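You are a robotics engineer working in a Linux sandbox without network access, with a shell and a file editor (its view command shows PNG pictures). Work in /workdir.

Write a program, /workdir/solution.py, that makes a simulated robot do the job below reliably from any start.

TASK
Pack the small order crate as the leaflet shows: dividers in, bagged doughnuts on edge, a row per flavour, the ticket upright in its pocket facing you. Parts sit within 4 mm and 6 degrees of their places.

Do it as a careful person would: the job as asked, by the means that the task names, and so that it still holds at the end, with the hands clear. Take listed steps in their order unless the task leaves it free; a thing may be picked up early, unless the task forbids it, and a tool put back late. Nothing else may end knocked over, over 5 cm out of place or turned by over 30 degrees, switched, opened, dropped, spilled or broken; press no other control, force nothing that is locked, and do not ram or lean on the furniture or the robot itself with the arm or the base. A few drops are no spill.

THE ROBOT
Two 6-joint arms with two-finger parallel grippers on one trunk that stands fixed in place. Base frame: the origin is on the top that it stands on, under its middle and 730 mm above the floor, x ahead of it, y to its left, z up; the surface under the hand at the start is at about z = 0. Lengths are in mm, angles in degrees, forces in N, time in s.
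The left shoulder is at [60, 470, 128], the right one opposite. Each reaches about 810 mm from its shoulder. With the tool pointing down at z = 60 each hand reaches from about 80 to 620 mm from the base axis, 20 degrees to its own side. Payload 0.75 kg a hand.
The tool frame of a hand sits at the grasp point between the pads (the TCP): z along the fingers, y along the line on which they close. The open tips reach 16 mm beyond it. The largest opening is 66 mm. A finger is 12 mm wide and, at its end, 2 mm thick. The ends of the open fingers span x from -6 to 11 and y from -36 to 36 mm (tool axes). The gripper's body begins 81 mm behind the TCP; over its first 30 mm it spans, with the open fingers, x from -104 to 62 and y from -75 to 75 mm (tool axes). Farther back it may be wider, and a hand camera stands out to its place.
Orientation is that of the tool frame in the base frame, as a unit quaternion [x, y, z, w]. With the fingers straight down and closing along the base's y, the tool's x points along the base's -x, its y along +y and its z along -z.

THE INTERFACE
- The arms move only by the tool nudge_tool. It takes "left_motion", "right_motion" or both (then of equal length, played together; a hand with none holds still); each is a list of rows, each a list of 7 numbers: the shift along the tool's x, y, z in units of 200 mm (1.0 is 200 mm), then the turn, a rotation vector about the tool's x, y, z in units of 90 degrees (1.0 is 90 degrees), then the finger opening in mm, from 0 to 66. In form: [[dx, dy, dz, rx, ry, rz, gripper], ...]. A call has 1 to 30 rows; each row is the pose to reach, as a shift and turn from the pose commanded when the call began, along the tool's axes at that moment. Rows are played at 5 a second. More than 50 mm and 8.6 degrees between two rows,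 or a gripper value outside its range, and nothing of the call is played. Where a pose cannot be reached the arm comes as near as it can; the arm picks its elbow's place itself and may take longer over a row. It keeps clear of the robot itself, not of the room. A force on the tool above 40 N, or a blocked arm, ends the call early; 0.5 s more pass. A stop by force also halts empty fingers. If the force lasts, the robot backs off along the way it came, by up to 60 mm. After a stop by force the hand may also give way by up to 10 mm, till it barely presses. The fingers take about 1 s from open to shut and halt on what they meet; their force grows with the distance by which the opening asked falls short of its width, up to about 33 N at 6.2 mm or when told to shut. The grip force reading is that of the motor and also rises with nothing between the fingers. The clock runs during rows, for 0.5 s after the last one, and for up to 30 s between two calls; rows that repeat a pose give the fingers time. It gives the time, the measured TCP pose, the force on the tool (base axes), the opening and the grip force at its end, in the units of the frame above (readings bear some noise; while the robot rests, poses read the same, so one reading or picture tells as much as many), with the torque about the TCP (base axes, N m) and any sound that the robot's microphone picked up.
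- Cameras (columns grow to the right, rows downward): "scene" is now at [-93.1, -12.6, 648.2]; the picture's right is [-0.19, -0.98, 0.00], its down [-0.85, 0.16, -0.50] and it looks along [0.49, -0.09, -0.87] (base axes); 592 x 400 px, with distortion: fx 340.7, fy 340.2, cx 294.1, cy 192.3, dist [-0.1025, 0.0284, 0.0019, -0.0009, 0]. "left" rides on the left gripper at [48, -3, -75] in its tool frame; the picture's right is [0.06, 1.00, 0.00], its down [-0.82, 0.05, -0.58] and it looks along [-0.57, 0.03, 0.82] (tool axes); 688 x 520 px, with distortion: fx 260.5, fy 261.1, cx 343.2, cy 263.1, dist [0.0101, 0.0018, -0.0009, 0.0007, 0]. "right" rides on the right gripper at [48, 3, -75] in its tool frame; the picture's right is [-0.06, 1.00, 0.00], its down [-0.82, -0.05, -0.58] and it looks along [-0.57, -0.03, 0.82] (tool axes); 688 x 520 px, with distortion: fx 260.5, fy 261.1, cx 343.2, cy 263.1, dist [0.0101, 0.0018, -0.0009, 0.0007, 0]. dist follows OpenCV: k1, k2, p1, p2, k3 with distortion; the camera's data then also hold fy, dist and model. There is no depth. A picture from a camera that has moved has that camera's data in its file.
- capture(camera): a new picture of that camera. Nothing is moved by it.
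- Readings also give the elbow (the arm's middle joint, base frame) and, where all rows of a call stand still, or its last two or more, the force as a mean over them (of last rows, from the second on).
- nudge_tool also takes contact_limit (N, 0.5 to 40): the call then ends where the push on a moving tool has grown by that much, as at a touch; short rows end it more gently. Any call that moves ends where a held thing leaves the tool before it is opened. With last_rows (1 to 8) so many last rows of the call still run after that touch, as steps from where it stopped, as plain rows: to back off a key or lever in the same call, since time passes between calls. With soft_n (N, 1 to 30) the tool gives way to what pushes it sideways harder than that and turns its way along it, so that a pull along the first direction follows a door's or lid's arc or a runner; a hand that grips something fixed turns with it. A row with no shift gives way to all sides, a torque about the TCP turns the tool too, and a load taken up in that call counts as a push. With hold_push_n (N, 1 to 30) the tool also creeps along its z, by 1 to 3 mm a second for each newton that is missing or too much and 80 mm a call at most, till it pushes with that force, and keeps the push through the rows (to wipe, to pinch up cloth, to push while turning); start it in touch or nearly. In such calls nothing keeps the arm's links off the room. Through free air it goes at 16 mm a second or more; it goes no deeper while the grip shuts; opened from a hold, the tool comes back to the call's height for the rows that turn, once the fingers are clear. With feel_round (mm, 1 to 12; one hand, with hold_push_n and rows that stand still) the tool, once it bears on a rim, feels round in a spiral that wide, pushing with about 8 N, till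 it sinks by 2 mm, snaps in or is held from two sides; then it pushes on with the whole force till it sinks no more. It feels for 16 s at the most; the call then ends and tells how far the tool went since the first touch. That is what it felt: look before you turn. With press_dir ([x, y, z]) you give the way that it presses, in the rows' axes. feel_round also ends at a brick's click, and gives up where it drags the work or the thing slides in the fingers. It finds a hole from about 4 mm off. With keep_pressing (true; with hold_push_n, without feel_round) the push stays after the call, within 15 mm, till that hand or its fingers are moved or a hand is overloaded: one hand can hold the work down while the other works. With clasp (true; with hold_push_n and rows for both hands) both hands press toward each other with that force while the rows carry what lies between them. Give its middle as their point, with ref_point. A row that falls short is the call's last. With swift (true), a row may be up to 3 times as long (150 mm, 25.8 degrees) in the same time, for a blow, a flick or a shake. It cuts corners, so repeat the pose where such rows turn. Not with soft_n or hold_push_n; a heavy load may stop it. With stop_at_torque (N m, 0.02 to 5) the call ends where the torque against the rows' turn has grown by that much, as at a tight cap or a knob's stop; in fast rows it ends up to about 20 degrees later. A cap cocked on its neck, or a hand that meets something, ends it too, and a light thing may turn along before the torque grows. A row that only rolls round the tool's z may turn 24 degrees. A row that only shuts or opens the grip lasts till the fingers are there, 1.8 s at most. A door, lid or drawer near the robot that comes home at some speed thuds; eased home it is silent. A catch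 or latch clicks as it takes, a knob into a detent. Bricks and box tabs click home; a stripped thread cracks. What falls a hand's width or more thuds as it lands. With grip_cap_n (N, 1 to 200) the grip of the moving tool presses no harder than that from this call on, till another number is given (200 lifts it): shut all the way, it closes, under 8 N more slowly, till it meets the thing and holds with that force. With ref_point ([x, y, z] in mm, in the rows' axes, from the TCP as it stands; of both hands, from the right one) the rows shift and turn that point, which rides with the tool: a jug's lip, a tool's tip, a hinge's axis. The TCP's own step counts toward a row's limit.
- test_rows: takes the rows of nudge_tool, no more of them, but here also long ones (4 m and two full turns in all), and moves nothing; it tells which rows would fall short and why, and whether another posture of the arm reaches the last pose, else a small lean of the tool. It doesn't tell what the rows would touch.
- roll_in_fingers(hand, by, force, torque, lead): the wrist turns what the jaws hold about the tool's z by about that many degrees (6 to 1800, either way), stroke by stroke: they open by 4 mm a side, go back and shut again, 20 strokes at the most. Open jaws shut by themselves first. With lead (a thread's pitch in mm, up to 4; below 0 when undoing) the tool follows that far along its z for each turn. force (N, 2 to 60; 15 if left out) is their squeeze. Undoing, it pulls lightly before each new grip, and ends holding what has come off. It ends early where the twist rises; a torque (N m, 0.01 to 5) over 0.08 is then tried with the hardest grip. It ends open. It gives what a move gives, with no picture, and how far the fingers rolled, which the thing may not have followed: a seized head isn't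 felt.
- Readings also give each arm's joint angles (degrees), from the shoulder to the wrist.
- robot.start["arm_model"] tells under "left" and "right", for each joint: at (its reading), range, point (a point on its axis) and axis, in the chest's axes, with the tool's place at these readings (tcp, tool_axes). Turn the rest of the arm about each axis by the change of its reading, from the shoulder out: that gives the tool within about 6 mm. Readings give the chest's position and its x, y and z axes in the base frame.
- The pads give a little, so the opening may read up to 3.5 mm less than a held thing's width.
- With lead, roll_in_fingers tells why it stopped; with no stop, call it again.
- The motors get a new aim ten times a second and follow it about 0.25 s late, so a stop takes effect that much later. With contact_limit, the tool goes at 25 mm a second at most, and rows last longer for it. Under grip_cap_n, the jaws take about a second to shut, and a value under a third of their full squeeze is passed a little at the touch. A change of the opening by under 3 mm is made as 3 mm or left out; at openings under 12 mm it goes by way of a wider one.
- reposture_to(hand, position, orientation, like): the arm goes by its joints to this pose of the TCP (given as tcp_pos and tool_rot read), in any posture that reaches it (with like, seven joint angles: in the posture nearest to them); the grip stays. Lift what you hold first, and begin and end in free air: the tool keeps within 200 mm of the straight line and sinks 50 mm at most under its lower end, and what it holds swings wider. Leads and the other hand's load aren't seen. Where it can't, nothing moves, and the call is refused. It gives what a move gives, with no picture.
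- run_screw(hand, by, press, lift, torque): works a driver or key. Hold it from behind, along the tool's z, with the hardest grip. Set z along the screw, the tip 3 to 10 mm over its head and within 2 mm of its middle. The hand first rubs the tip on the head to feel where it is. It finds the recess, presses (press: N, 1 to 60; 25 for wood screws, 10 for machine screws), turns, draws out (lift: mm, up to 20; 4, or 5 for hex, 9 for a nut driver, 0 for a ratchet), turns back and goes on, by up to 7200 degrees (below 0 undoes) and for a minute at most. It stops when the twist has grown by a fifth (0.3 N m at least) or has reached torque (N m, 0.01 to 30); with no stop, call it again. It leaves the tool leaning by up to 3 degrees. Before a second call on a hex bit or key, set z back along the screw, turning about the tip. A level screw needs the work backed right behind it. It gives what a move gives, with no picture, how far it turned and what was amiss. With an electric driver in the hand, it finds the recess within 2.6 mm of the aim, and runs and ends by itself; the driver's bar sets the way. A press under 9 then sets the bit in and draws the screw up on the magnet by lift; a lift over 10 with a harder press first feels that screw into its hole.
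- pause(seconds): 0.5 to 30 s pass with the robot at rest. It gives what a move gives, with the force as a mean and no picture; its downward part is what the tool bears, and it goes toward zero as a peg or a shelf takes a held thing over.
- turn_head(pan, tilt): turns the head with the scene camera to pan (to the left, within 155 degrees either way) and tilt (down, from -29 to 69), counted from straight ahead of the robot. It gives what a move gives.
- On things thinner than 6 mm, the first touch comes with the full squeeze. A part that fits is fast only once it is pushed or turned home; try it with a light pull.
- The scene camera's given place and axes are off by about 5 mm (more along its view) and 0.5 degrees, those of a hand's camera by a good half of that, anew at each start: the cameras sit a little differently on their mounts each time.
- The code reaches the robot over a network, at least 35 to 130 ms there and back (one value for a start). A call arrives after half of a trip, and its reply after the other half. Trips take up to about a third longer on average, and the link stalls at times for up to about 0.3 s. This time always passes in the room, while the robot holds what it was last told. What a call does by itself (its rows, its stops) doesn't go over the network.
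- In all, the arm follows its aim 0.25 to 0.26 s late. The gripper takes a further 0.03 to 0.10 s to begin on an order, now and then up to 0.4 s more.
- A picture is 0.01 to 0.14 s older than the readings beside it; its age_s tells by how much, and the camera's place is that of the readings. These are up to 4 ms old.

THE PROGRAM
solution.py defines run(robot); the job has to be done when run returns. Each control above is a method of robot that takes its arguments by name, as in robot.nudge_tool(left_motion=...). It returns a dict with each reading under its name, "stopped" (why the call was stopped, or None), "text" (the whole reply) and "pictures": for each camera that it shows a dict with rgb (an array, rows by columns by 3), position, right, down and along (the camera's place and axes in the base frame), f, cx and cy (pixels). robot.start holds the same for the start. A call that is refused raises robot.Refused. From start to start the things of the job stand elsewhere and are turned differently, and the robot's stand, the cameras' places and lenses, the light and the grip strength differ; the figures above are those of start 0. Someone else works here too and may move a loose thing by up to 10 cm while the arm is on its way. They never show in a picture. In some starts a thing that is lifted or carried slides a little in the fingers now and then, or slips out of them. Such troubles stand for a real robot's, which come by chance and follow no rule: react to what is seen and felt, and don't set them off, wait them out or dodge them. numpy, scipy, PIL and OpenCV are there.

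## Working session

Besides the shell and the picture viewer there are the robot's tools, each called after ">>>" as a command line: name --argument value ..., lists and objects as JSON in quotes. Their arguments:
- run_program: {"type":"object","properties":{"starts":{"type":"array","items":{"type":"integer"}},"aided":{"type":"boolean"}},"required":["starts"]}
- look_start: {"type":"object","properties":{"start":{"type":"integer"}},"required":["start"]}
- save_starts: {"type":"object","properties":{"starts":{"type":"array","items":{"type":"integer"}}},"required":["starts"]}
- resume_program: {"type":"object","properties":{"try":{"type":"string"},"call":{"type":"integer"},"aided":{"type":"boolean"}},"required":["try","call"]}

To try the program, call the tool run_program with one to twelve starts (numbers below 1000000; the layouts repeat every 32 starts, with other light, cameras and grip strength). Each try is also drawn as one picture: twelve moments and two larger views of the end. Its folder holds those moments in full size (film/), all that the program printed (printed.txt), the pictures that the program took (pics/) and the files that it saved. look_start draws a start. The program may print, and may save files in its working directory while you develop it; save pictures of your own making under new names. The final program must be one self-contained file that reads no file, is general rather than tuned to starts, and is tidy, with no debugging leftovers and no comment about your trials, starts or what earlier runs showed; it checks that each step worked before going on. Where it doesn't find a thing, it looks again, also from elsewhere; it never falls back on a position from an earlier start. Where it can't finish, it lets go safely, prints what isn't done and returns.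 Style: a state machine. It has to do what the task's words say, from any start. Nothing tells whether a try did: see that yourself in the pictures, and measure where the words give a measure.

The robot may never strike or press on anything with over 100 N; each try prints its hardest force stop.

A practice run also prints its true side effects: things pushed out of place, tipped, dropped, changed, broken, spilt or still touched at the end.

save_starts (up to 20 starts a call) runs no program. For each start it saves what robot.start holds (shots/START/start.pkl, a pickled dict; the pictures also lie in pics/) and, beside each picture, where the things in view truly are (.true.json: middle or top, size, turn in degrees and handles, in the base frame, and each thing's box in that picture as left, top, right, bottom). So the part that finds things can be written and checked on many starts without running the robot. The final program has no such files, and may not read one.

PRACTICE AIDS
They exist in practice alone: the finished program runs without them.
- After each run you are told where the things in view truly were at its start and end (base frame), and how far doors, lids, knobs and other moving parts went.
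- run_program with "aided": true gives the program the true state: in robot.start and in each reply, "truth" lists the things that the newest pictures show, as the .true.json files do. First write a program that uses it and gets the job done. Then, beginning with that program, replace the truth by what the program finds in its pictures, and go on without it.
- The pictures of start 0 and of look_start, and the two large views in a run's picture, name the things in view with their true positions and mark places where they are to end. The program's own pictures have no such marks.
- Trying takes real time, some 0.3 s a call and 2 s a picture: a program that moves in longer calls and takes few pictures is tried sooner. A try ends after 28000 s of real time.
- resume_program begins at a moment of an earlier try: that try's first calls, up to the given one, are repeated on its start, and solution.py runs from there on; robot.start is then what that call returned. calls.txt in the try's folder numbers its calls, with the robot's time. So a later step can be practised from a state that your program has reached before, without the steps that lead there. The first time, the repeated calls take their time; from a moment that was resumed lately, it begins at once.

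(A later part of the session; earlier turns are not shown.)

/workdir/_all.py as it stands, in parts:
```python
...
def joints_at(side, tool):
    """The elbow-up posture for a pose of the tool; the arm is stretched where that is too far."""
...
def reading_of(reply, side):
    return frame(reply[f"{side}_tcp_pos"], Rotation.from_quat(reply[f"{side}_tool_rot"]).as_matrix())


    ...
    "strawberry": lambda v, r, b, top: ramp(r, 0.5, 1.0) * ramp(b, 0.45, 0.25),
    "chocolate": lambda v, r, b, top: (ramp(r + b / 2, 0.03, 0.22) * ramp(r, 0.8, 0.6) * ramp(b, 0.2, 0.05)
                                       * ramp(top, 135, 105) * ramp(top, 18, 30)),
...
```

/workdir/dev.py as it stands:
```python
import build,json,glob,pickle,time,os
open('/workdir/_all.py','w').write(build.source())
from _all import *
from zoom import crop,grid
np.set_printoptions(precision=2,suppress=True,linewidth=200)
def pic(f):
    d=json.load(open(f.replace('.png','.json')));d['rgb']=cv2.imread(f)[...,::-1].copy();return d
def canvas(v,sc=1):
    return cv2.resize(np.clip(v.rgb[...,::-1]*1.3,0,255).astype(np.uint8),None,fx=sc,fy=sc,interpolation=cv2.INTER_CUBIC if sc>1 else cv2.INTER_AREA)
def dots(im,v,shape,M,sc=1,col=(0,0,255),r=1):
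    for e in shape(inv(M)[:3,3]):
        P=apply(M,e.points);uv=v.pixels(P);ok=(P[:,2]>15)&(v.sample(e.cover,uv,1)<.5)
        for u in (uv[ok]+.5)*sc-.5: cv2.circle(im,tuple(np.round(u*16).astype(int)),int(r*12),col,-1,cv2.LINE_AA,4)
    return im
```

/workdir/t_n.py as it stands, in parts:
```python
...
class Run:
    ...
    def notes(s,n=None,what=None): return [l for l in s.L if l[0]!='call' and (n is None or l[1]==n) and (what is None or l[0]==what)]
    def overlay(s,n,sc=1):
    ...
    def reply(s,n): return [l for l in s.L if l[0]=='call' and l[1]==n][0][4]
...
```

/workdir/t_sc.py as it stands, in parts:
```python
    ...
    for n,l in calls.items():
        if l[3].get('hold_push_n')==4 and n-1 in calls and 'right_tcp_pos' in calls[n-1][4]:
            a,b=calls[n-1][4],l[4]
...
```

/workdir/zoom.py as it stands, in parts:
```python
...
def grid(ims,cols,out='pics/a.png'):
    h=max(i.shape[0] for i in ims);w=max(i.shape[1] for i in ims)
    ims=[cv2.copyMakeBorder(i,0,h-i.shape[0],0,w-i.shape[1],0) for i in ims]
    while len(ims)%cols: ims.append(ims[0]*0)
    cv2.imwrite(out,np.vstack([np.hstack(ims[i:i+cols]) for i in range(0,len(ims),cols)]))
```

```bash
cd /workdir && export OMP_NUM_THREADS=1 OPENBLAS_NUM_THREADS=1 && python t_sc.py 045 | sed 's/045_start//' ; cat > t_z.py <<'E'
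from t_n import *
R=Run('045_start22')
print({k:v[0] for k,v in R.files.items() if 642<k<680})
for l in R.L:
    if l[0]=='call' and (644<l[1]<657):
        r=l[4]
        t=[(np.round(x['centre']).tolist(),x.get('tilt')) for x in r.get('truth',[]) if 'chocolate' in x['name'] and x['centre'][0]<200 and x['centre'][1]<-150]
        if 'right_tcp_pos' in r: print(l[1],l[2][:6],np.round(r['right_tcp_pos']),r['right_grip_width'],np.round(r['right_ft_force']),joints_at('right',reading_of(r,'right')).round(),t,(r.get('stopped') or '')[30:70])
print(R.reply(650).keys())
ns=[l[1] for l in R.notes(what='part') if 640<l[1]<680]
ims=[]
for n in ns[-2:]:
    im=R.overlay(n,2); ims.append(im[0:520,330:1030])
grid(ims,2)
E
python t_z.py; ls runs/045_start22/pics | sed -n '/^7[0-9][0-9]_/p' | head -30 | tr '\n' ' '
```

```text
113 239 r258 steep 22 stroke 32 z 55>33 tip-true 17 est-true -2.0 -0.0 axis -1.0 moved 10 z0 21.0 tilt 90 61 F [ 0. -1.  2.] w 41.3
113 347 r213 steep 20 stroke 32 z 52>38 tip-true 13 est-true -2.0 -0.0 axis -1.0 moved 13 z0 21.0 tilt 90 62 F [ 1. -1.  1.] w 56.6
114 185 r254 steep 20 stroke 33 z 53>39 tip-true 7 est-true -5.0 -0.0 axis -1.0 moved 14 z0 21.0 tilt 90 61 F [-1.  1.  3.] w 45.4
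114 341 r155 steep 15 stroke 23 z 60>48 tip-true 13 est-true -3.0 4.0 axis -0.0 moved 13 z0 27.0 tilt 101 98 F [-4. -2. 10.] w 48.6
22 210 r218 steep 19 stroke 36 z 53>28 tip-true 15 est-true 1.0 -0.0 axis -1.0 moved 12 z0 21.0 tilt 90 60 F [-1.  2.  2.] w 52.6
22 255 r219 steep 21 stroke 23 z 54>44 tip-true 15 est-true -2.0 -0.0 axis -1.0 moved 8 z0 21.0 tilt 90 64 F [-1. -1.  0.] w 47.6
22 492 r222 steep 20 stroke 33 z 57>44 tip-true 14 est-true -2.0 3.0 axis -1.0 moved 23 z0 21.0 tilt 90 89 F [ 0. -1.  4.] w 8.6
22 515 r234 steep 21 stroke 21 z 56>43 tip-true 14 est-true -2.0 2.0 axis -1.0 moved 6 z0 21.0 tilt 90 63 F [-0. -0.  0.] w 46.4
22 550 r245 steep 21 stroke 31 z 56>44 tip-true 14 est-true -3.0 1.0 axis -1.0 moved 18 z0 21.0 tilt 90 66 F [ 0. -0.  0.] w 48.8
22 574 r257 steep 20 stroke 23 z 56>43 tip-true 13 est-true -3.0 2.0 axis -1.0 moved 10 z0 21.0 tilt 90 63 F [-0.  1.  0.] w 47.6
22 650 r261 steep 19 stroke 32 z 56>44 tip-true 16 est-true -2.0 1.0 axis -1.0 moved 24 z0 21.0 tilt 90 86 F [ 1. -3.  7.] w 18.3
22 673 r275 steep 21 stroke 33 z 57>44 tip-true 14 est-true -3.0 2.0 axis -1.0 moved 24 z0 21.0 tilt 90 86 F [ 2. -3.  7.] w 30.8
22 696 r292 steep 22 stroke 33 z 54>43 tip-true 14 est-true -2.0 2.0 axis -1.0 moved 24 z0 21.0 tilt 90 87 F [ 1. -3.  5.] w 22.2
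22 719 r315 steep 22 stroke 25 z 55>42 tip-true 12 est-true -3.0 2.0 axis -1.0 moved 34 z0 21.0 tilt 90 24 F [ 0.  1. -1.] w 0.0
7 291 r222 steep 19 stroke 33 z 50>36 tip-true 16 est-true 2.0 -0.0 axis -1.0 moved 16 z0 21.0 tilt 90 63 F [-0.  0.  1.] w 48.1
7 370 r349 steep 21 stroke 34 z 53>28 tip-true 16 est-true -0.0 -0.0 axis -1.0 moved 11 z0 21.0 tilt 90 61 F [-4. -1. 11.] w 53.9
{644: 'right', 647: 'right', 661: 'right', 663: 'right', 665: 'right', 667: 'right', 670: 'right'}
646 nudge_ [  82. -210.   91.] 65.9 [ 0. -1.  2.] [ 71.  -7. 128.  20.  68.   2.] [([59.0, -209.0, 21.0], 90)] 
648 nudge_ [  86. -211.   69.] 65.9 [-0.  0.  2.] [ 71.  -5. 130.  20.  64.   0.] [([59.0, -209.0, 21.0], 90)] 
649 nudge_ [  81. -210.   56.] 65.9 [1. 1. 1.] [ 72.  -3. 132.  20.  60.  -0.] [([59.0, -209.0, 21.0], 90)] 
650 nudge_ [  55. -192.   44.] 65.5 [ 1. -3.  7.] [ 78.  -0. 131.  23.  56.   3.] [([37.0, -198.0, 22.0], 86)] 
651 repost [  55. -191.   44.] 65.5 [-0. -1.  3.] [ 78.  -0. 131.  23.  56.   3.] [([37.0, -198.0, 22.0], 86)] 
652 nudge_ [  55. -191.   44.] 65.5 [ 0. -0.  2.] [ 78.  -0. 131.  23.  56.   4.] [([37.0, -198.0, 22.0], 86)] 
653 nudge_ [  56. -191.   56.] 46.8 [-0.  0. -2.] [ 78.  -2. 130.  22.  59.   5.] [([30.0, -196.0, 21.0], 90)]  the held thing left the tool; the comma
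654 repost [  56. -191.   56.] 34.7 [-1. -1. -1.] [ 78.  -2. 130.  22.  59.   5.] [([27.0, -195.0, 21.0], 90)] 
655 nudge_ [  57. -191.   56.] 18.3 [ 1. -1.  5.] [ 78.  -2. 130.  22.  59.   5.] [([25.0, -195.0, 21.0], 90)] 
656 nudge_ [  58. -191.   70.] 0.0 [-0.  0. -3.] [ 77.  -3. 128.  21.  62.   6.] [([25.0, -195.0, 21.0], 90)] 
dict_keys(['stopped', 'time_s', 'left_tcp_pos', 'left_tool_rot', 'left_ft_force', 'left_mean force', 'left_ft_torque', 'left_grip_width', 'left_gripper_force', 'left_joint angles', 'left_elbow', 'right_tcp_pos', 'right_tool_rot', 'right_ft_force', 'right_mean force', 'right_ft_torque', 'right_grip_width', 'right_gripper_force', 'right_joint angles', 'right_elbow', "right joints allow a turn about the tool's z of", 'chest position', 'chest axes', 'head pan, tilt', 'truth'])
712_right.json 712_right.png 714_right.json 714_right.png 716_right.json 716_right.png 718_right.json 718_right.png 721_right.json 721_right.png 735_right.json 735_right.png 737_right.json 737_right.png 739_right.json 739_right.png 741_right.json 741_right.png 744_right.json 744_right.png 759_right.json 759_right.png 761_right.json 761_right.png 763_right.json 763_right.png 765_right.json 765_right.png 768_right.json 768_right.png 
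```

View /workdir/pics/a.png

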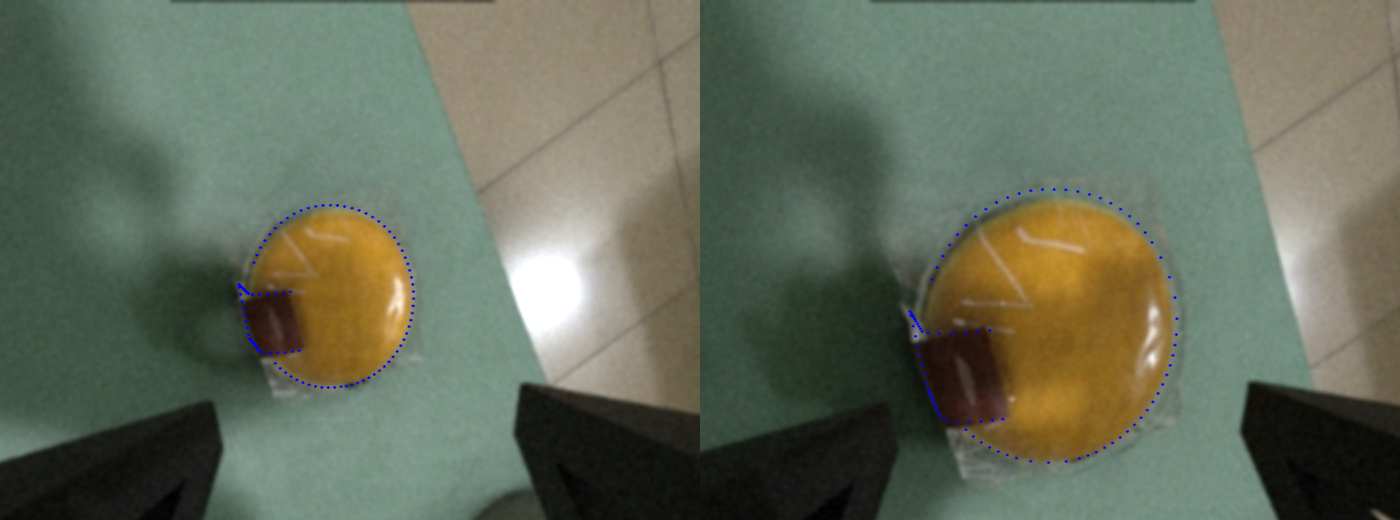

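```bash
cd /workdir && cat parts/p6_plan.py
```

```text
# ---------------------------------------------------------------------------- the room

TALLEST, LOW = 280, 10


def cells_of(points):
    return np.clip(np.round((points[..., :2] - GRID[0, 0, :2]) / CELL).astype(int), 0, np.array(GRID.shape[:2]) - 1)


def footprint(body, pose):
    return filled(GRID.shape[:2], cells_of(apply(pose, body))[:, ::-1])


def column(x, y, radius, height):
    """A body and its pose."""
    ring = radius * np.array([(np.cos(angle), np.sin(angle), 0) for angle in np.arange(0, 360, 30) * RAD])
    return np.r_[ring, ring + Z * height], shift(x, y)


ROBOT_FEET = [column(0, 0, 58, 15), column(0, 0, 30, 700),
              *(column(x, y, *size) for x, y, _ in SHOULDERS.values() for size in ((115, 25), (80, 175)))]


def clutter_of(views, bodies):
    """How high anything but these bodies can stand on each cell, going by its outline in the views.

    Only cells that were seen bare get 0. Wide things are taken to lean back, as leaflets do, and
    walls to stand just beyond the table, except behind the robot.
    """
    heights = np.full(GRID.shape[:2], TALLEST)
    for view in views:
        known = view["table"] > 0.5
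        if view.camera == "scene":
            known |= grown(grown(view["robot"], -9), 9) > 0
            for corners in (apply(inv(view.pose) @ pose, body) for body, pose in bodies + ROBOT_FEET):
                if corners[:, 2].min() > 30:
                    known |= grown(filled(known.shape, view.pixels(corners)), 5) > 0
        view.maps["known"] = grown(known, -2).astype(np.float32)
        for height in range(0, TALLEST, LOW):
            unsure = heights > height
            clear = view.sample("known" if height else "table", view.project(GRID[unsure] + Z * height)) > 0.5
            heights[unsure] = np.where(clear, height, heights[unsure])
    rows, columns = np.nonzero(grown(grown(heights == 0, -3), 3))
    table, room = np.zeros((2, *heights.shape), bool)
    table[rows.min() + 3:rows.max() - 2, columns.min() + 3:columns.max() - 2] = True
    room[:rows.max() + 5, max(columns.min() - 4, 0):columns.max() + 5] = True
    taken = grown(grown((heights > LOW) & table, -1), 1) > 0
    rank = np.arange(len(heights))[:, None]
    depth = (rank - np.maximum.accumulate(rank * ~taken, 0)) * CELL
    limit = np.where(grown(grown(taken, -10), 14), 30 + 1.5 * depth, 130) * taken
    bridged = cv2.morphologyEx(np.minimum(heights, np.maximum(limit, LOW)).astype(np.float32), cv2.MORPH_CLOSE, np.ones((1, 55)))
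    return np.where(room, bridged * grown(grown(heights > 0, -1), 1), 1000)


class Room:
    """Tells how far balls, given as rows of x, y, z and radius, are from everything that stands about."""

    def __init__(self, clutter, bodies):
        heights = clutter.copy()
        for body, pose in bodies + ROBOT_FEET:
            heights = np.maximum(heights, footprint(body, pose) * apply(pose, body)[:, 2].max())
        self.heights = np.ceil(heights / LOW) * LOW
        self.levels = np.unique(self.heights)
        self.distances = np.stack([signed_distance(self.heights >= level) for level in self.levels], -1)
        bare = GRID[self.heights == 0][:, :2]
        self.table = bare.min(0), bare.max(0)

    def inland(self, points):
        """How far points are from the table's edge."""
        return np.minimum(points[..., :2] - self.table[0], self.table[1] - points[..., :2]).min(-1)

    def clearance(self, balls):
        aside, above = self.distances[tuple(cells_of(balls).T)], balls[:, 2:3] - self.levels
        return (off_edge(aside, above).min(1) - balls[:, 3]).min()


def off_edge(aside, above):
    """The distance from a block, given how far a point is beside it and above it."""
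    return np.where((aside > 0) & (above > 0), np.hypot(aside, above), np.maximum(aside, above))


def signed_distance(mask):
    outside, inside = (cv2.distanceTransform(part.astype(np.uint8), cv2.DIST_L2, 5) for part in (~mask, mask))
    return np.clip(np.where(mask, 0.5 - inside, outside - 0.5), -400, 400) * CELL


def finger_balls(opening):
    return np.array([(PINCH[0], side * (opening / 2 + radius), z, radius) for side in (-1, 1) for z, radius in ((13, 2), (0, 4.5), (-15, 8), (-30, 11))])


GRIPPER_BALLS = np.array([*((x, y, -98, 19) for x in (-13, 16) for y in (-56, -20, 20, 56)),
                          (-85, 0, -102, 22), (-50, 0, -115, 22), (45, 0, -92, 18),
                          *((0, side * y, z, radius) for side in (-1, 1) for y, z, radius in ((48, -68, 16), (40, -42, 11))),
                          (0, 0, -145, 36), (0, 0, -200, 38)], float)
UPPER_ARM_BALLS = np.array([(0, 0, 150, 32), (0, -38, 300, 38), (0, 38, 300, 38)], float)


def balls_at(pose, balls):
    return np.c_[apply(pose, balls[:, :3]), balls[:, 3]]


def balls_of(side, joints, load):
    """The arm as balls; `load` holds more of them, in the tool's axes."""
    shoulder, elbow, wrist, tool = links(side, joints)
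    forearm = np.c_[np.linspace(elbow[:3, 3], wrist[:3, 3], 6)[:-1], np.full(5, 32)]
    return np.r_[balls_at(shoulder, UPPER_ARM_BALLS), forearm, balls_at(tool, np.r_[GRIPPER_BALLS, load])]


def off_foot(side, balls):
    """How far balls are from the space round an arm's foot into which the robot lets no part of the gripper."""
    return (off_edge(norm(balls[:, :2] - SHOULDERS[side][:2], axis=1) - 115, balls[:, 2] - 80) - balls[:, 3]).min()


# ---------------------------------------------------------------------------- the job's parts and their places

PINCH = np.array([5.0, 0, 13])      # where the pads press, in the tool's axes
TIPS = np.array([7.6, 0, 16.5])     # between the ends of the fingers
FACE = turn(0, -90) @ shift(z=DOUGHNUT[-1, 1])
SCOOP_ROLL = 20
SAME, HALF_TURN = np.eye(4), turn(2, 180)
CARRYING_HEIGHT = 103.0             # of a carried part's foot
POCKET_FAR = -90                    # the crate's yaw when its pocket is on the far side
OPENINGS = {"scoop": 66, "drag": 20}
NO_LOAD = np.zeros((0, 4))

# A hold is a pose of the tool in a part's axes; a `square` one is exact enough for packing. `state` is the state that
# takes it, `held` the tool's pose once it has, and `rest` the way in which the part then stands when it is put down.
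Hold = namedtuple("Hold", "tool square cost state held rest")
Kind = namedtuple("Kind", "name body pieces loose_look packed_look held_shape holds turns width opening force")


class Place:
    """Where a part belongs, in the crate's axes, the height at which it enters, and how far aside it shows best."""

    def __init__(self, name, kind, pose, mouth, aside=SAME):
        self.name, self.kind, self.pose, self.mouth, self.aside = name, kind, pose, mouth, aside


def holds_at(pinch, leans, tilts=(0,), turns=(SAME, HALF_TURN), spins=(SAME,)):
    holds = []
    for side, spin, tilt, lean in product(turns, spins, tilts, leans):
        tool = side @ shift(*pinch) @ spin @ turn(0, tilt) @ turn(1, -lean) @ DOWN @ frame(-PINCH)
        holds.append(Hold(tool, tilt == 0, (lean / 35) ** 2 * (1 if lean > 0 else 2) + (tilt / 15) ** 2, "grasp", tool, SAME))
    return holds


def fallen_holds():
    """Holds on a doughnut that lies anyhow; each quarter turn that it still lacks when put down adds to the cost.

    The fingers cannot span one that lies flat or nearly so. It is scooped, best across its narrow
    edges: one fingertip starts over its far half, the other low in front of it.
    """
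    holds = []
    for angle in (0, 90, -90, 180):
        ways = holds_at((0, 0, 14), range(-45, 46, 15), (0, -12, 12))
        for tipped, side, spin in product((0, 15, 30), (SAME, HALF_TURN), (SAME, HALF_TURN)):
            tips = side @ FACE @ shift(0, 16 - tipped / 6, 7) @ turn(0, SCOOP_ROLL + tipped) @ shift(y=-33) @ DOWN @ spin
            ways.append(Hold(tips @ frame(-TIPS), False, 3 + 6 * (abs(angle) == 90), "scoop", side @ DOWN @ spin @ shift(x=-TIPS[0]), SAME))
        rest = turn(1, angle)
        holds += [Hold(rest.T @ way.tool, False, way.cost + abs(angle) / 15, way.state, rest.T @ way.held, rest) for way in ways]
    return holds


def drag_holds():
    """The fingertips over a face of a doughnut, or over an edge, from which it is likely to topple."""
    sides = [(side @ FACE, 3) for side in (SAME, HALF_TURN)] + [(turn(1, angle) @ shift(z=DOUGHNUT[-1, 2]), 18) for angle in (0, 90, -90, 180)]
    holds = []
    for (side, cost), spin, lean in product(sides, range(0, 360, 45), (0, 20, 35, 48)):
        tool = side @ shift(z=7) @ turn(2, spin) @ turn(1, -lean) @ DOWN @ frame(-TIPS)
        holds.append(Hold(tool, False, cost + lean / 25, "drag", tool, SAME))
    return holds


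def far_side(hold):
    """Which way along the tool's y a scoop goes."""
    return -np.sign(hold.tool[1, 1] * hold.tool[1, 2])


def stroke_of(part, hold):
    """The way that a scoop goes; a doughnut that is already tipped needs less of it."""
    tipped = np.arcsin(abs(hold.tool[1, 1])) / RAD - SCOOP_ROLL
    return (32 - tipped / 2) * far_side(hold) * unit((part.pose @ hold.tool)[:3, 1] * (1, 1, 0))


def scooped(hold, width):
    """The tool's pose in a scooped doughnut, which is the more askew the wider the fingers stay."""
    askew = np.interp(width, (41, 55, 58, 64), (0, 35, 35, 47)) * far_side(hold)
    return hold.held @ turn(0, askew) @ shift(z=12 * (abs(askew) < 8))


DOUGHNUT_HOLDS = holds_at((0, 0, 18), (0, 10, 20, 30, -12, -24), (0, -10, 10, -20, 20))
FALLEN_HOLDS, DRAG_HOLDS = fallen_holds(), drag_holds()
CRATE_HOLDS = [*holds_at((0, -95, 45), (0, 15, -15), turns=(SAME,), spins=(SAME, HALF_TURN)),
               *(hold._replace(cost=hold.cost + 3) for hold in holds_at((123.5, 0, 45), (0, 15, -15), spins=(turn(2, 90), turn(2, -90))))]
KINDS = {kind.name: kind for kind in (
    Kind("crate", box(125, 100, 0, 73), CRATE_PIECES, None, None, None, CRATE_HOLDS, (SAME,), 3, 22, 200),
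    Kind("divider", DIVIDER, [DIVIDER], LOOKS["divider"], LOOKS["divider"], held_card_shape(DIVIDER, "blue"),
         holds_at((-47, 0, 24), (0, 10, 20, 30)), (SAME, HALF_TURN), 4, 22, 200),
    Kind("ticket", TICKET, [TICKET], LOOKS["ticket in block"], LOOKS["ticket"], held_card_shape(TICKET, "paper"),
         holds_at((-8, 0, 19), range(0, 60, 5)), (SAME,), 2, 22, 200),
    *(Kind(name, DOUGHNUT, DOUGHNUT_PIECES, LOOKS[name], LOOKS[name], LOOKS[name].shape,
           DOUGHNUT_HOLDS, (SAME, HALF_TURN), 41, 56, 4) for name in FLAVOURS))}

# The leaflet's steps in order, each with its places in the crate's axes.
STEPS = [[Place(f"the {name} divider", KINDS["divider"], standing(x, 0, 41.3, 90), 69, shift(x=x / 2))
          for name, x in (("left", -SLOT_X), ("right", SLOT_X))],
         *([Place(f"the {name} {flavour} doughnut", KINDS[flavour], standing(x, y, 39.3, 0), 79)
            for name, y in (("near", -57), ("middle", 0), ("far", 57))] for flavour, x in zip(FLAVOURS, (-83, 0, 83))),
         [Place("the ticket", KINDS["ticket"], standing(0, 98.6, 79, 0), 73, shift(y=16))]]
PLACES = [place for step in STEPS for place in step]


class Part:
    """A thing that is yet to be put in its place."""

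    def __init__(self, kind, pose, in_crate=False):
        self.kind, self.pose = kind, pose
        self.look = kind.packed_look if in_crate else kind.loose_look

    @property
    def fallen(self):
        return self.kind.name in FLAVOURS and self.pose[2, 2] < 0.999

    @property
    def foot(self):
        return min(apply(self.pose, piece)[:, 2].min() for piece in self.kind.pieces)


def load_of(kind, tool):
    """A part as balls in the tool's axes, where `tool` is the tool's pose in the part's."""
    low, high = kind.body.min(0), kind.body.max(0)
    radius = (high[2] - low[2]) / 2
    spans = [np.linspace(-half, half, int(half / radius) + 1 + (half > 0)) for half in np.maximum(high[:2] - 0.9 * radius, 0)]
    centres = apply(inv(tool), list(product(*spans, [low[2] + radius])))
    return np.c_[centres, np.full(len(centres), radius)]


def misfit(sights, kind, guess):
    """The pose of a packed part in its seat, from several sights of the seat; the ticket may have jammed aslant."""
    doubt, seeds = on_table(8, 12), [guess @ turn(2, angle) for angle in (0, -6, 6)]
    if kind.name == "ticket":
        doubt, seeds = spread(8, 4, 6, 2, 20, 4), seeds + [turn(1, angle) @ shift(z=abs(angle) / 2) for angle in range(-40, 41, 4)]
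    return max((track(sights, kind.packed_look.shape, seed, SAME, inv(doubt), (7, 5, 3, 2, 2)) for seed in seeds), key=lambda f: f.score).pose


def off_seat(kind, miss, slack):
    """Whether a part that misses its place by so much must be seated anew; a card is in its slots or well beside them."""
    if kind.name in FLAVOURS:
        return norm(miss[:2]) > slack or abs(miss[5]) > 4.2
    return abs(miss[1]) + abs(miss[5]) * RAD * kind.body[-1, 0] > 6 or miss[2] > slack or abs(miss[4]) > 5


def rise_of(kind, pose):
    """How far a part must go up to be carried over the others."""
    return max(CARRYING_HEIGHT - pose[2, 3] - kind.body[:, 2].min() + 30 * (kind.name == "crate"), 45)


# ---------------------------------------------------------------------------- planning

# `goal` is where the part is put; without a `place`, that is a stop on the table.
Plan = namedtuple("Plan", "cost side part hold goal place")
NO_PLAN = Plan(np.inf, None, None, None, None, None)
RELAY_COST, HOPELESS = 3.0, 40.0


def cheapest(plans):
    return min(plans, key=lambda plan: plan.cost, default=NO_PLAN)


class Planner:
    """Weighs the ways to move a part by how near they come to things and to the joints' ends.

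    `failures` lists the arm, the tool's pose and the added cost of each hold that has failed.
    """

    def __init__(self, calibration, room, failures):
        self.calibration, self.room, self.failures = calibration, room, failures

    def strain(self, side, joints, load=NO_LOAD):
        slack = np.minimum(joints - JOINT_LOW, JOINT_HIGH - joints)
        if slack.min() < 0:
            return np.inf
        clearance = self.room.clearance(balls_of(side, joints + self.calibration.part(side, Calibration.ZEROS), load))
        return 2 * (ramp(slack, 14, 0) ** 2).sum() + (max(15 - clearance, 0) / 7) ** 2

    def strain_at(self, side, tool, load=NO_LOAD):
        return self.strain(side, self.calibration.joints(side, tool), load)

    def above(self, side, tool, rise, load=NO_LOAD):
        """The cost and the pose of the tool that much higher, tipped along the arm if that is easier."""
        high, best = shift(z=rise) @ tool, (np.inf, None)
        across = unit(np.cross(high[:3, 3] - SHOULDERS[side], Z))
        for tip in (0, 10, -10, 20, -20, 30):
            if best[0] > (tip / 20) ** 2:
                tipped = high @ moved(np.r_[0, 0, 0, tip * across @ high[:3, :3]])
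                best = min(best, ((tip / 20) ** 2 + self.strain_at(side, tipped, load), tipped), key=lambda pair: pair[0])
        return best

    def on_table(self, side, kind, pose, grip):
        """The cost of taking a part up, or putting it down, outside the crate."""
        tool = pose @ grip
        cost = 0
        for height in (0, 50):
            cost = max(cost, self.strain_at(side, shift(z=height) @ tool))
            if cost > HOPELESS:
                return np.inf
        return cost + self.above(side, tool, rise_of(kind, pose), load_of(kind, grip))[0]

    def in_crate(self, side, kind, pose, hold):
        tool = pose @ hold.tool
        cost = self.strain_at(side, shift(z=rise_of(kind, pose)) @ tool, load_of(kind, hold.tool))
        return cost if cost > HOPELESS else cost + self.strain_at(side, tool)

    def taking(self, side, part, hold):
        """A plan with no goal yet. A scoop needs room ahead, and close to the arm's foot it does not press well."""
        tool = part.pose @ hold.tool
        cost = hold.cost + sum(added for other, failed, added in self.failures
                               if other == side and (abs(tool - failed) < (0.14, 0.14, 0.14, 15)).all())
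        if part.fallen or hold.state == "drag":
            fingers = balls_at(tool, finger_balls(OPENINGS.get(hold.state, 46)))
            fingers[:, 2] = np.maximum(fingers[:, 2], part.foot + 16)
            steepness = tilt_of(-tool[:3, 2])
            cost += (steepness / 40) ** 2 + (max(3 - self.room.clearance(fingers), 0) / 2) ** 2 if steepness < 55 else np.inf
        if hold.state == "scoop" and cost < HOPELESS:
            roll, stroke = np.arcsin(far_side(hold) * tool[2, 1]) / RAD, stroke_of(part, hold)
            ahead = part.pose[:3, 3] + 38 * unit(stroke) + 25 * Z
            cost += ((roll - SCOOP_ROLL) / 9) ** 2 + 3 * ramp(self.room.clearance(np.r_[ahead, 28][None]), 0, -25)
            cost += 8 * ramp(gap(part.pose, frame(SHOULDERS[side])), 230, 160)
            cost += self.on_table(side, part.kind, frame(stroke) @ part.pose, hold.tool) / 2 if cost < HOPELESS else 0
        if gap(tool, frame(SHOULDERS[side])) < 220 and cost < HOPELESS:
            read = tool_at(side, self.calibration.joints(side, tool))
            gripper = np.r_[GRIPPER_BALLS, finger_balls(OPENINGS.get(hold.state, part.kind.opening))]
            cost += HOPELESS * ramp(off_foot(side, balls_at(read, gripper)), 1, -12) ** 2
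        return Plan(cost + self.on_table(side, part.kind, part.pose, hold.tool) if cost < HOPELESS else np.inf, side, part, hold, None, None)

    def takings(self, part, holds):
        plans = (self.taking(side, part, hold) for side, hold in product(SIDES, holds))
        return [plan for plan in plans if plan.cost < HOPELESS]

    def square_takings(self, part):
        return self.takings(part, [hold for hold in part.kind.holds if hold.square])

    def packing(self, takings, place, crate):
        """The best of these takings carried on into a place."""
        goals = [crate @ place.pose @ side for side in place.kind.turns]
        return cheapest(plan._replace(cost=plan.cost + self.in_crate(plan.side, place.kind, goal, plan.hold), goal=goal, place=place)
                        for plan in takings for goal in goals)

    def setting_down(self, plan, pose):
        return cheapest(plan._replace(cost=plan.cost + self.on_table(plan.side, plan.part.kind, goal, plan.hold.held), goal=goal)
                        for goal in (pose @ side @ plan.hold.rest for side in plan.part.kind.turns))

    def onward(self, side, stop, place, crate):
        """The best next move of an arm with a doughnut at a stop."""
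        if stop.fallen:
            return cheapest(self.taking(side, stop, hold) for hold in FALLEN_HOLDS if hold.state == "grasp")
        return self.packing([way for way in self.square_takings(stop) if way.side == side], place, crate)

    def relay(self, takings, place, crate):
        """The best of these takings carried on to where an arm can take the part to its place."""
        firsts = [plan for side in SIDES for plan in sorted((plan for plan in takings if plan.side == side), key=lambda plan: plan.cost)[:2]]
        space = signed_distance(self.room.heights > 0)[::6, ::6].ravel()
        spots, plans = GRID[::6, ::6].reshape(-1, 3), []
        for first, second in product(firsts, SIDES):
            stretch = sum(((norm((spots - SHOULDERS[side])[:, :2], axis=1) - 380) / 150) ** 4 for side in (first.side, second))
            carried = norm(spots - first.part.pose[:3, 3], axis=1) / (1000 if first.hold.state == "grasp" else 200)
            risk = ramp(space, 90, 50) + 2 * ramp(self.room.inland(spots), 140, 50) + carried
            rank = np.where(space > 50, stretch + 3 * risk, np.inf)
            for k, yaw in product(np.argsort(rank)[:4], (0, 45, 90, 135)):
                plan = self.setting_down(first, standing(*spots[k, :2], 36, yaw)) if rank[k] < np.inf else NO_PLAN
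                if plan.cost + risk[k] < cheapest(plans).cost:
                    plans.append(plan._replace(cost=plan.cost + risk[k] + self.onward(second, Part(place.kind, plan.goal), place, crate).cost))
        return cheapest(plans)

    def next_move(self, parts, places, crate):
        """The easiest move of the best pairing of parts and places."""
        takings = [self.square_takings(part) for part in parts]
        plans = [[self.packing(ways, place, crate) for place in places] for ways in takings]
        costs = np.array([[min(plan.cost, HOPELESS, 2 * RELAY_COST + cheapest(ways).cost) for plan in row]
                          for ways, row in zip(takings, plans)])
        i, j = min(zip(*linear_sum_assignment(costs)), key=lambda pair: plans[pair[0]][pair[1]].cost)
        if plans[i][j].cost > RELAY_COST and places[j].kind.name in FLAVOURS:
            relay = self.relay(self.takings(parts[i], DOUGHNUT_HOLDS), places[j], crate)
            if relay.cost + RELAY_COST < plans[i][j].cost:
                return relay
        return plans[i][j]

    def dragging(self, part, lifts):
        """The best way to slide a doughnut to where it can be taken, or else into easier reach, if that beats these takings."""
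        on_top = [hold for hold in DRAG_HOLDS if part.pose[2, :3] @ apply(hold.tool, TIPS) > 22]
        first, bound = cheapest(self.takings(part, on_top)), cheapest(lifts).cost
        space = signed_distance(self.room.heights > part.foot + LOW + 2)
        rim = apply(part.pose, list(product(np.linspace(-33, 33, 5), (-16, 16), np.linspace(-33, 33, 5))))
        least = min(space[tuple(cells_of(rim).T)].min() - 2, 4)
        holds = [hold for hold in (FALLEN_HOLDS if part.fallen else DOUGHNUT_HOLDS) if (part.pose @ hold.tool)[2, 2] < -0.9]
        plans = []
        for angle in range(0, 360 * (first.cost < min(bound, HOPELESS)), 30):
            for length in range(20, 150, 20):
                step = turn(2, angle) @ shift(x=length) @ turn(2, -angle)
                goal = step @ part.pose
                off_table = self.room.inland(goal[:3, 3]) < min(60, self.room.inland(part.pose[:3, 3]))
                if off_table or space[tuple(cells_of(apply(step, rim)).T)].min() < least:
                    break
                stretch = abs(gap(goal, frame(SHOULDERS[first.side])) - 380)
                onward = min(cheapest(self.takings(Part(part.kind, goal), holds)).cost, 18 + stretch / 25)
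                cost = first.cost + length / 60 + self.on_table(first.side, part.kind, goal, first.hold.tool) + onward
                plans.append(first._replace(cost=cost, goal=goal))
        return cheapest(plan for plan in plans if plan.cost < bound)

    def righting(self, part, place, crate):
        """The best next move toward standing a fallen doughnut up."""
        lifts = self.takings(part, FALLEN_HOLDS)
        drag = self.dragging(part, lifts)
        return drag if drag.side else self.relay(lifts, place, crate)

    def freeing(self, part):
        """The best way to get a standing doughnut out of a corner."""
        return self.dragging(part, self.takings(part, DOUGHNUT_HOLDS))

    def turning(self, crate, tickets):
        """The best way to put the crate on a bare spot with its pocket on the far side."""
        hidden = footprint(crate.kind.body, crate.pose) | footprint(crate.kind.body, shift(x=35) @ crate.pose)
        bare = self.room.heights <= LOW * grown(hidden, 3)
        spots = {}
        for yaw in (POCKET_FAR, POCKET_FAR - 7, POCKET_FAR + 7):
            outline_cells = footprint(crate.kind.body, standing(*GRID[30, 30], yaw))[:61, :61].astype(np.uint8)
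            space = cv2.erode(signed_distance(~bare), outline_cells)[::2, ::2]
            rank = 7 * ramp(space, 25, 0) ** 2 + (norm(GRID[::2, ::2] - (250, -40, 0), axis=-1) / 150) ** 2 + abs(yaw - POCKET_FAR) / 10
            spots.update({(*spot, yaw): cost for spot, cost in zip(GRID[::2, ::2][rank < 7], rank[rank < 7])})
        takings, plans = self.square_takings(crate), []
        ticket_ways = [way for ticket in tickets for way in self.square_takings(ticket)]
        for spot in sorted(spots, key=spots.get)[:45:3]:
            pose = standing(*spot)
            plan = cheapest(self.setting_down(way, pose) for way in takings)
            onward = min(self.packing(ticket_ways, PLACES[-1], pose).cost, 10)
            plans.append(plan._replace(cost=plan.cost + onward + spots[spot]))
        return cheapest(plans)

    def route(self, side, start, end, load=NO_LOAD):
        """The postures through which to go from one to another."""
        def detours(joints):
            lifted = self.calibration.joints(side, shift(z=60) @ self.calibration.tool(side, joints))
            tucked = [np.array([joints[0], *middle, joints[5]]) for middle in ((-10, 90, 0, 100), (12, 68, 0, 100))]
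            return [[], [lifted]] + [[posture] for posture in tucked] + [[lifted, tucked[0]]]

        def cost(postures):
            stages = [np.linspace(a, b, int(abs(b - a).max() / 5) + 2)[1:] for a, b in zip([start] + postures, postures)]
            return sum(0.02 + self.strain(side, joints, load) for joints in np.concatenate(stages)[:-1])

        best = (cost([end]), [end])
        for first, last in product(detours(start), detours(end)):
            if best[0] > 1 + 0.004 * abs(end - start).max():
                best = min(best, (cost(first + last[::-1] + [end]), first + last[::-1] + [end]), key=lambda pair: pair[0])
        return best[1]
```

```bash
cd /workdir && cat parts/p7_arm.py
```

```text
# ---------------------------------------------------------------------------- moving an arm

class Trouble(Exception):
    """A step did not go as it should."""


class Stopped(Trouble):
    """A move ended early."""


class Arm:
    """Moves one arm through joint angles, with commands that lead by what the soft joints lag."""
    ROW = np.array([200.0, 200, 200, 90, 90, 90])

    def __init__(self, robot, side, calibration):
        self.robot, self.side, self.calibration = robot, side, calibration
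        self.reply, self.command, self.guessing = robot.start, None, False
        self.opening = float(np.clip(self.width, 0, 66))
        self.goal = self.joints
        self.heading = np.zeros(6, int)
        self.farthest = self.goal
        self.trim = np.zeros((3, 6))

    @property
    def joints(self):
        return joints_at(self.side, reading_of(self.reply, self.side))

    @property
    def tool(self):
        return self.calibration.tool(self.side, self.joints)

    @property
    def width(self):
        return self.reply[f"{self.side}_grip_width"]

    def lag(self, joints, heading):
        """How far the joints come to rest from their command, by the way in which they last moved."""
        shoulder, *others = links(self.side, joints)
        radii = [(link[:2, 3] - shoulder[:2, 3]) @ (shoulder[1, 1], -shoulder[0, 1]) for link in others]
        lever = np.dot(radii, (0.5, 0.6, 0.4)) / 500
        up = np.array([-0.17, -0.8 + 0.95 * lever, -0.05, -0.22, -0.2, -0.27]) + self.trim[1]
        down = np.array([0.22, 0.65 + 1.6 * lever, 0.85, 0.22, 0.35, 0.27]) + self.trim[-1]
        return (up + down) / 2 + heading * (up - down) / 2

    def take_command(self):
        """Makes the commanded pose known, which it is not at first or after a stop; close to the robot it is guessed."""
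        self.goal = self.farthest = self.joints
        self.heading[:] = 0
        self.command = tool_at(self.side, self.goal - self.lag(self.goal, 0))
        try:
            self.reply = self.robot.reposture_to(hand=self.side, position=self.command[:3, 3].tolist(),
                                                 orientation=Rotation.from_matrix(self.command[:3, :3]).as_quat().tolist(),
                                                 like=list(self.reply[f"{self.side}_joint angles"]))
            self.guessing = False
        except self.robot.Refused:
            self.command, self.guessing = tool_at(self.side, self.goal), True

    def rows(self, poses):
        return [[*(between(self.command, pose) / self.ROW).tolist(), self.opening] for pose in poses]

    def send(self, poses, **options):
        """Plays commanded poses, in as many rows and calls as they need."""
        steps = []
        for start, end in zip([self.command] + poses, poses):
            change = between(start, end)
            count = int(max(norm(change[:3]) / 48, norm(change[3:]) / 8.3)) + 1
            steps += [start @ moved(change * (k + 1) / count) for k in range(count)]
        for first in range(0, len(steps), 30):
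            batch = steps[first:first + 30]
            rows, self.command = self.rows(batch), None
            self.play(rows, **options)
            self.command = batch[-1]

    def play(self, rows, **options):
        self.reply = self.robot.nudge_tool(**{f"{self.side}_motion": rows}, **options)
        reasons = [f"{key}: {value}" for key, value in self.reply.items() if value and (key == "stopped" or "reach" in key or "short" in key)]
        if reasons:
            raise Stopped(f"the {self.side} arm was stopped ({'; '.join(reasons)})")

    def lead(self, path):
        """The commanded poses for these joint angles, and how far each joint runs one way at their end."""
        if self.command is None:
            self.take_command()
        poses, runs = [], np.zeros(6)
        for joints in np.clip(path, JOINT_LOW, JOINT_HIGH):
            onward = (joints - self.farthest) * self.heading > 0
            turning = ~onward & (abs(joints - self.farthest) > 0.06)
            self.heading = np.where(turning, np.sign(joints - self.farthest), self.heading).astype(int)
            self.farthest = np.where(onward | turning, joints, self.farthest)
            runs = np.where(turning, 0, runs) + abs(joints - self.goal)
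            self.goal = joints
            poses.append(tool_at(self.side, joints - self.lag(joints, self.heading * (runs > 0.06))))
        return poses, runs

    def follow(self, path, free=True, **options):
        """Goes through these joint angles; in `free` air the miss at the end corrects the lag."""
        poses, runs = self.lead(path)
        self.send(poses, **options)
        if free:
            self.trim[self.heading, np.arange(6)] += 0.3 * np.clip(self.joints - self.goal, -0.5, 0.5) * (runs > 0.5)

    def travel(self, postures, pace=1.0):
        """Goes through postures with a soft start and end."""
        if self.command is None or self.guessing:
            self.take_command()
        postures = np.array([self.goal, *postures])
        lengths = np.r_[0, np.cumsum([np.linalg.norm((b - a) / [3.5, 4, 5, 8, 6, 7]) + 1e-6 for a, b in zip(postures, postures[1:])])]
        count = int(lengths[-1] / pace) + 5
        speeds = np.minimum(1, np.minimum(np.arange(1, count + 1) / 3, (np.arange(count, 0, -1) / 4) ** 2))
        marks = np.cumsum(speeds) / speeds.sum() * lengths[-1]
        self.follow(np.array([np.interp(marks, lengths, angles) for angles in postures.T]).T)

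    def glide(self, tool, pace=6.0, **options):
        """Goes in a straight line, `pace` mm to the row."""
        if self.command is None:
            self.take_command()
        start = self.calibration.tool(self.side, self.goal)
        change = between(start, tool)
        count = int(max(norm(change[:3]), 4 * norm(change[3:])) / pace) + 1
        shares = np.r_[np.arange(1, count), count - 0.35, count] / count
        self.follow([self.calibration.joints(self.side, start @ moved(change * share)) for share in shares], **options)

    def settle(self, tool, rise=14.0):
        """Comes down onto a pose with every joint moving as it will in going on down."""
        goal = self.calibration.joints(self.side, tool)
        down = goal - self.calibration.joints(self.side, shift(z=rise) @ tool)
        way = np.where(down < -0.05, -1, 1) * np.maximum(abs(down), 0.7)
        self.travel([goal - way], 0.5)
        self.follow([goal - way * share for share in (0.75, 0.5, 0.25, 0.08, 0)])

    def lower(self, tool, slack):
        """Goes down to a pose, pressing lightly if need be; tells whether it came within `slack` of it."""
        for press in (1, 5, 9):
            with suppress(Stopped):
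                self.glide(shift(z=-press) @ tool, 4, free=False, contact_limit=12)
            if self.tool[2, 3] - tool[2, 3] < slack:
                return True
        return False

    def stroke(self, way, push, narrowing=0):
        """Presses down on what is under the fingers and goes this way along the table; half way, the fingers narrow."""
        start = self.calibration.tool(self.side, self.goal)
        shares = np.r_[np.zeros(6), np.linspace(0, 0.5, 9), np.linspace(0.5, 1, 9), np.ones(6)]
        poses = self.lead([self.calibration.joints(self.side, frame(way * share) @ start) for share in shares])[0]
        rows = self.rows(poses[:15])
        self.opening -= narrowing
        rows, down, self.command = rows + self.rows(poses[15:]), -self.command[2, :3], None
        with suppress(Stopped):
            self.play(rows, hold_push_n=push, press_dir=down.tolist(), grip_cap_n=6)

    def allows(self, tools):
        """Whether the robot itself would go through these poses."""
        commands = [tool_at(self.side, joints - self.lag(joints, 0)) for joints in (self.calibration.joints(self.side, tool) for tool in tools)]
        reply = self.robot.test_rows(**{f"{self.side}_motion": self.rows(commands)})
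        return not any("short" in key for key in reply)

    def rest(self):
        """Stops pushing on whatever the hand touches."""
        if self.command is None:
            self.take_command()
        self.goal = self.farthest = self.joints
        self.heading[:] = 0
        self.follow([self.goal], free=False)

    def grip(self, opening, force=200):
        if self.command is None:
            self.take_command()
        self.opening = float(opening)
        self.send([self.command] * 2, grip_cap_n=force)
        return self.width
```

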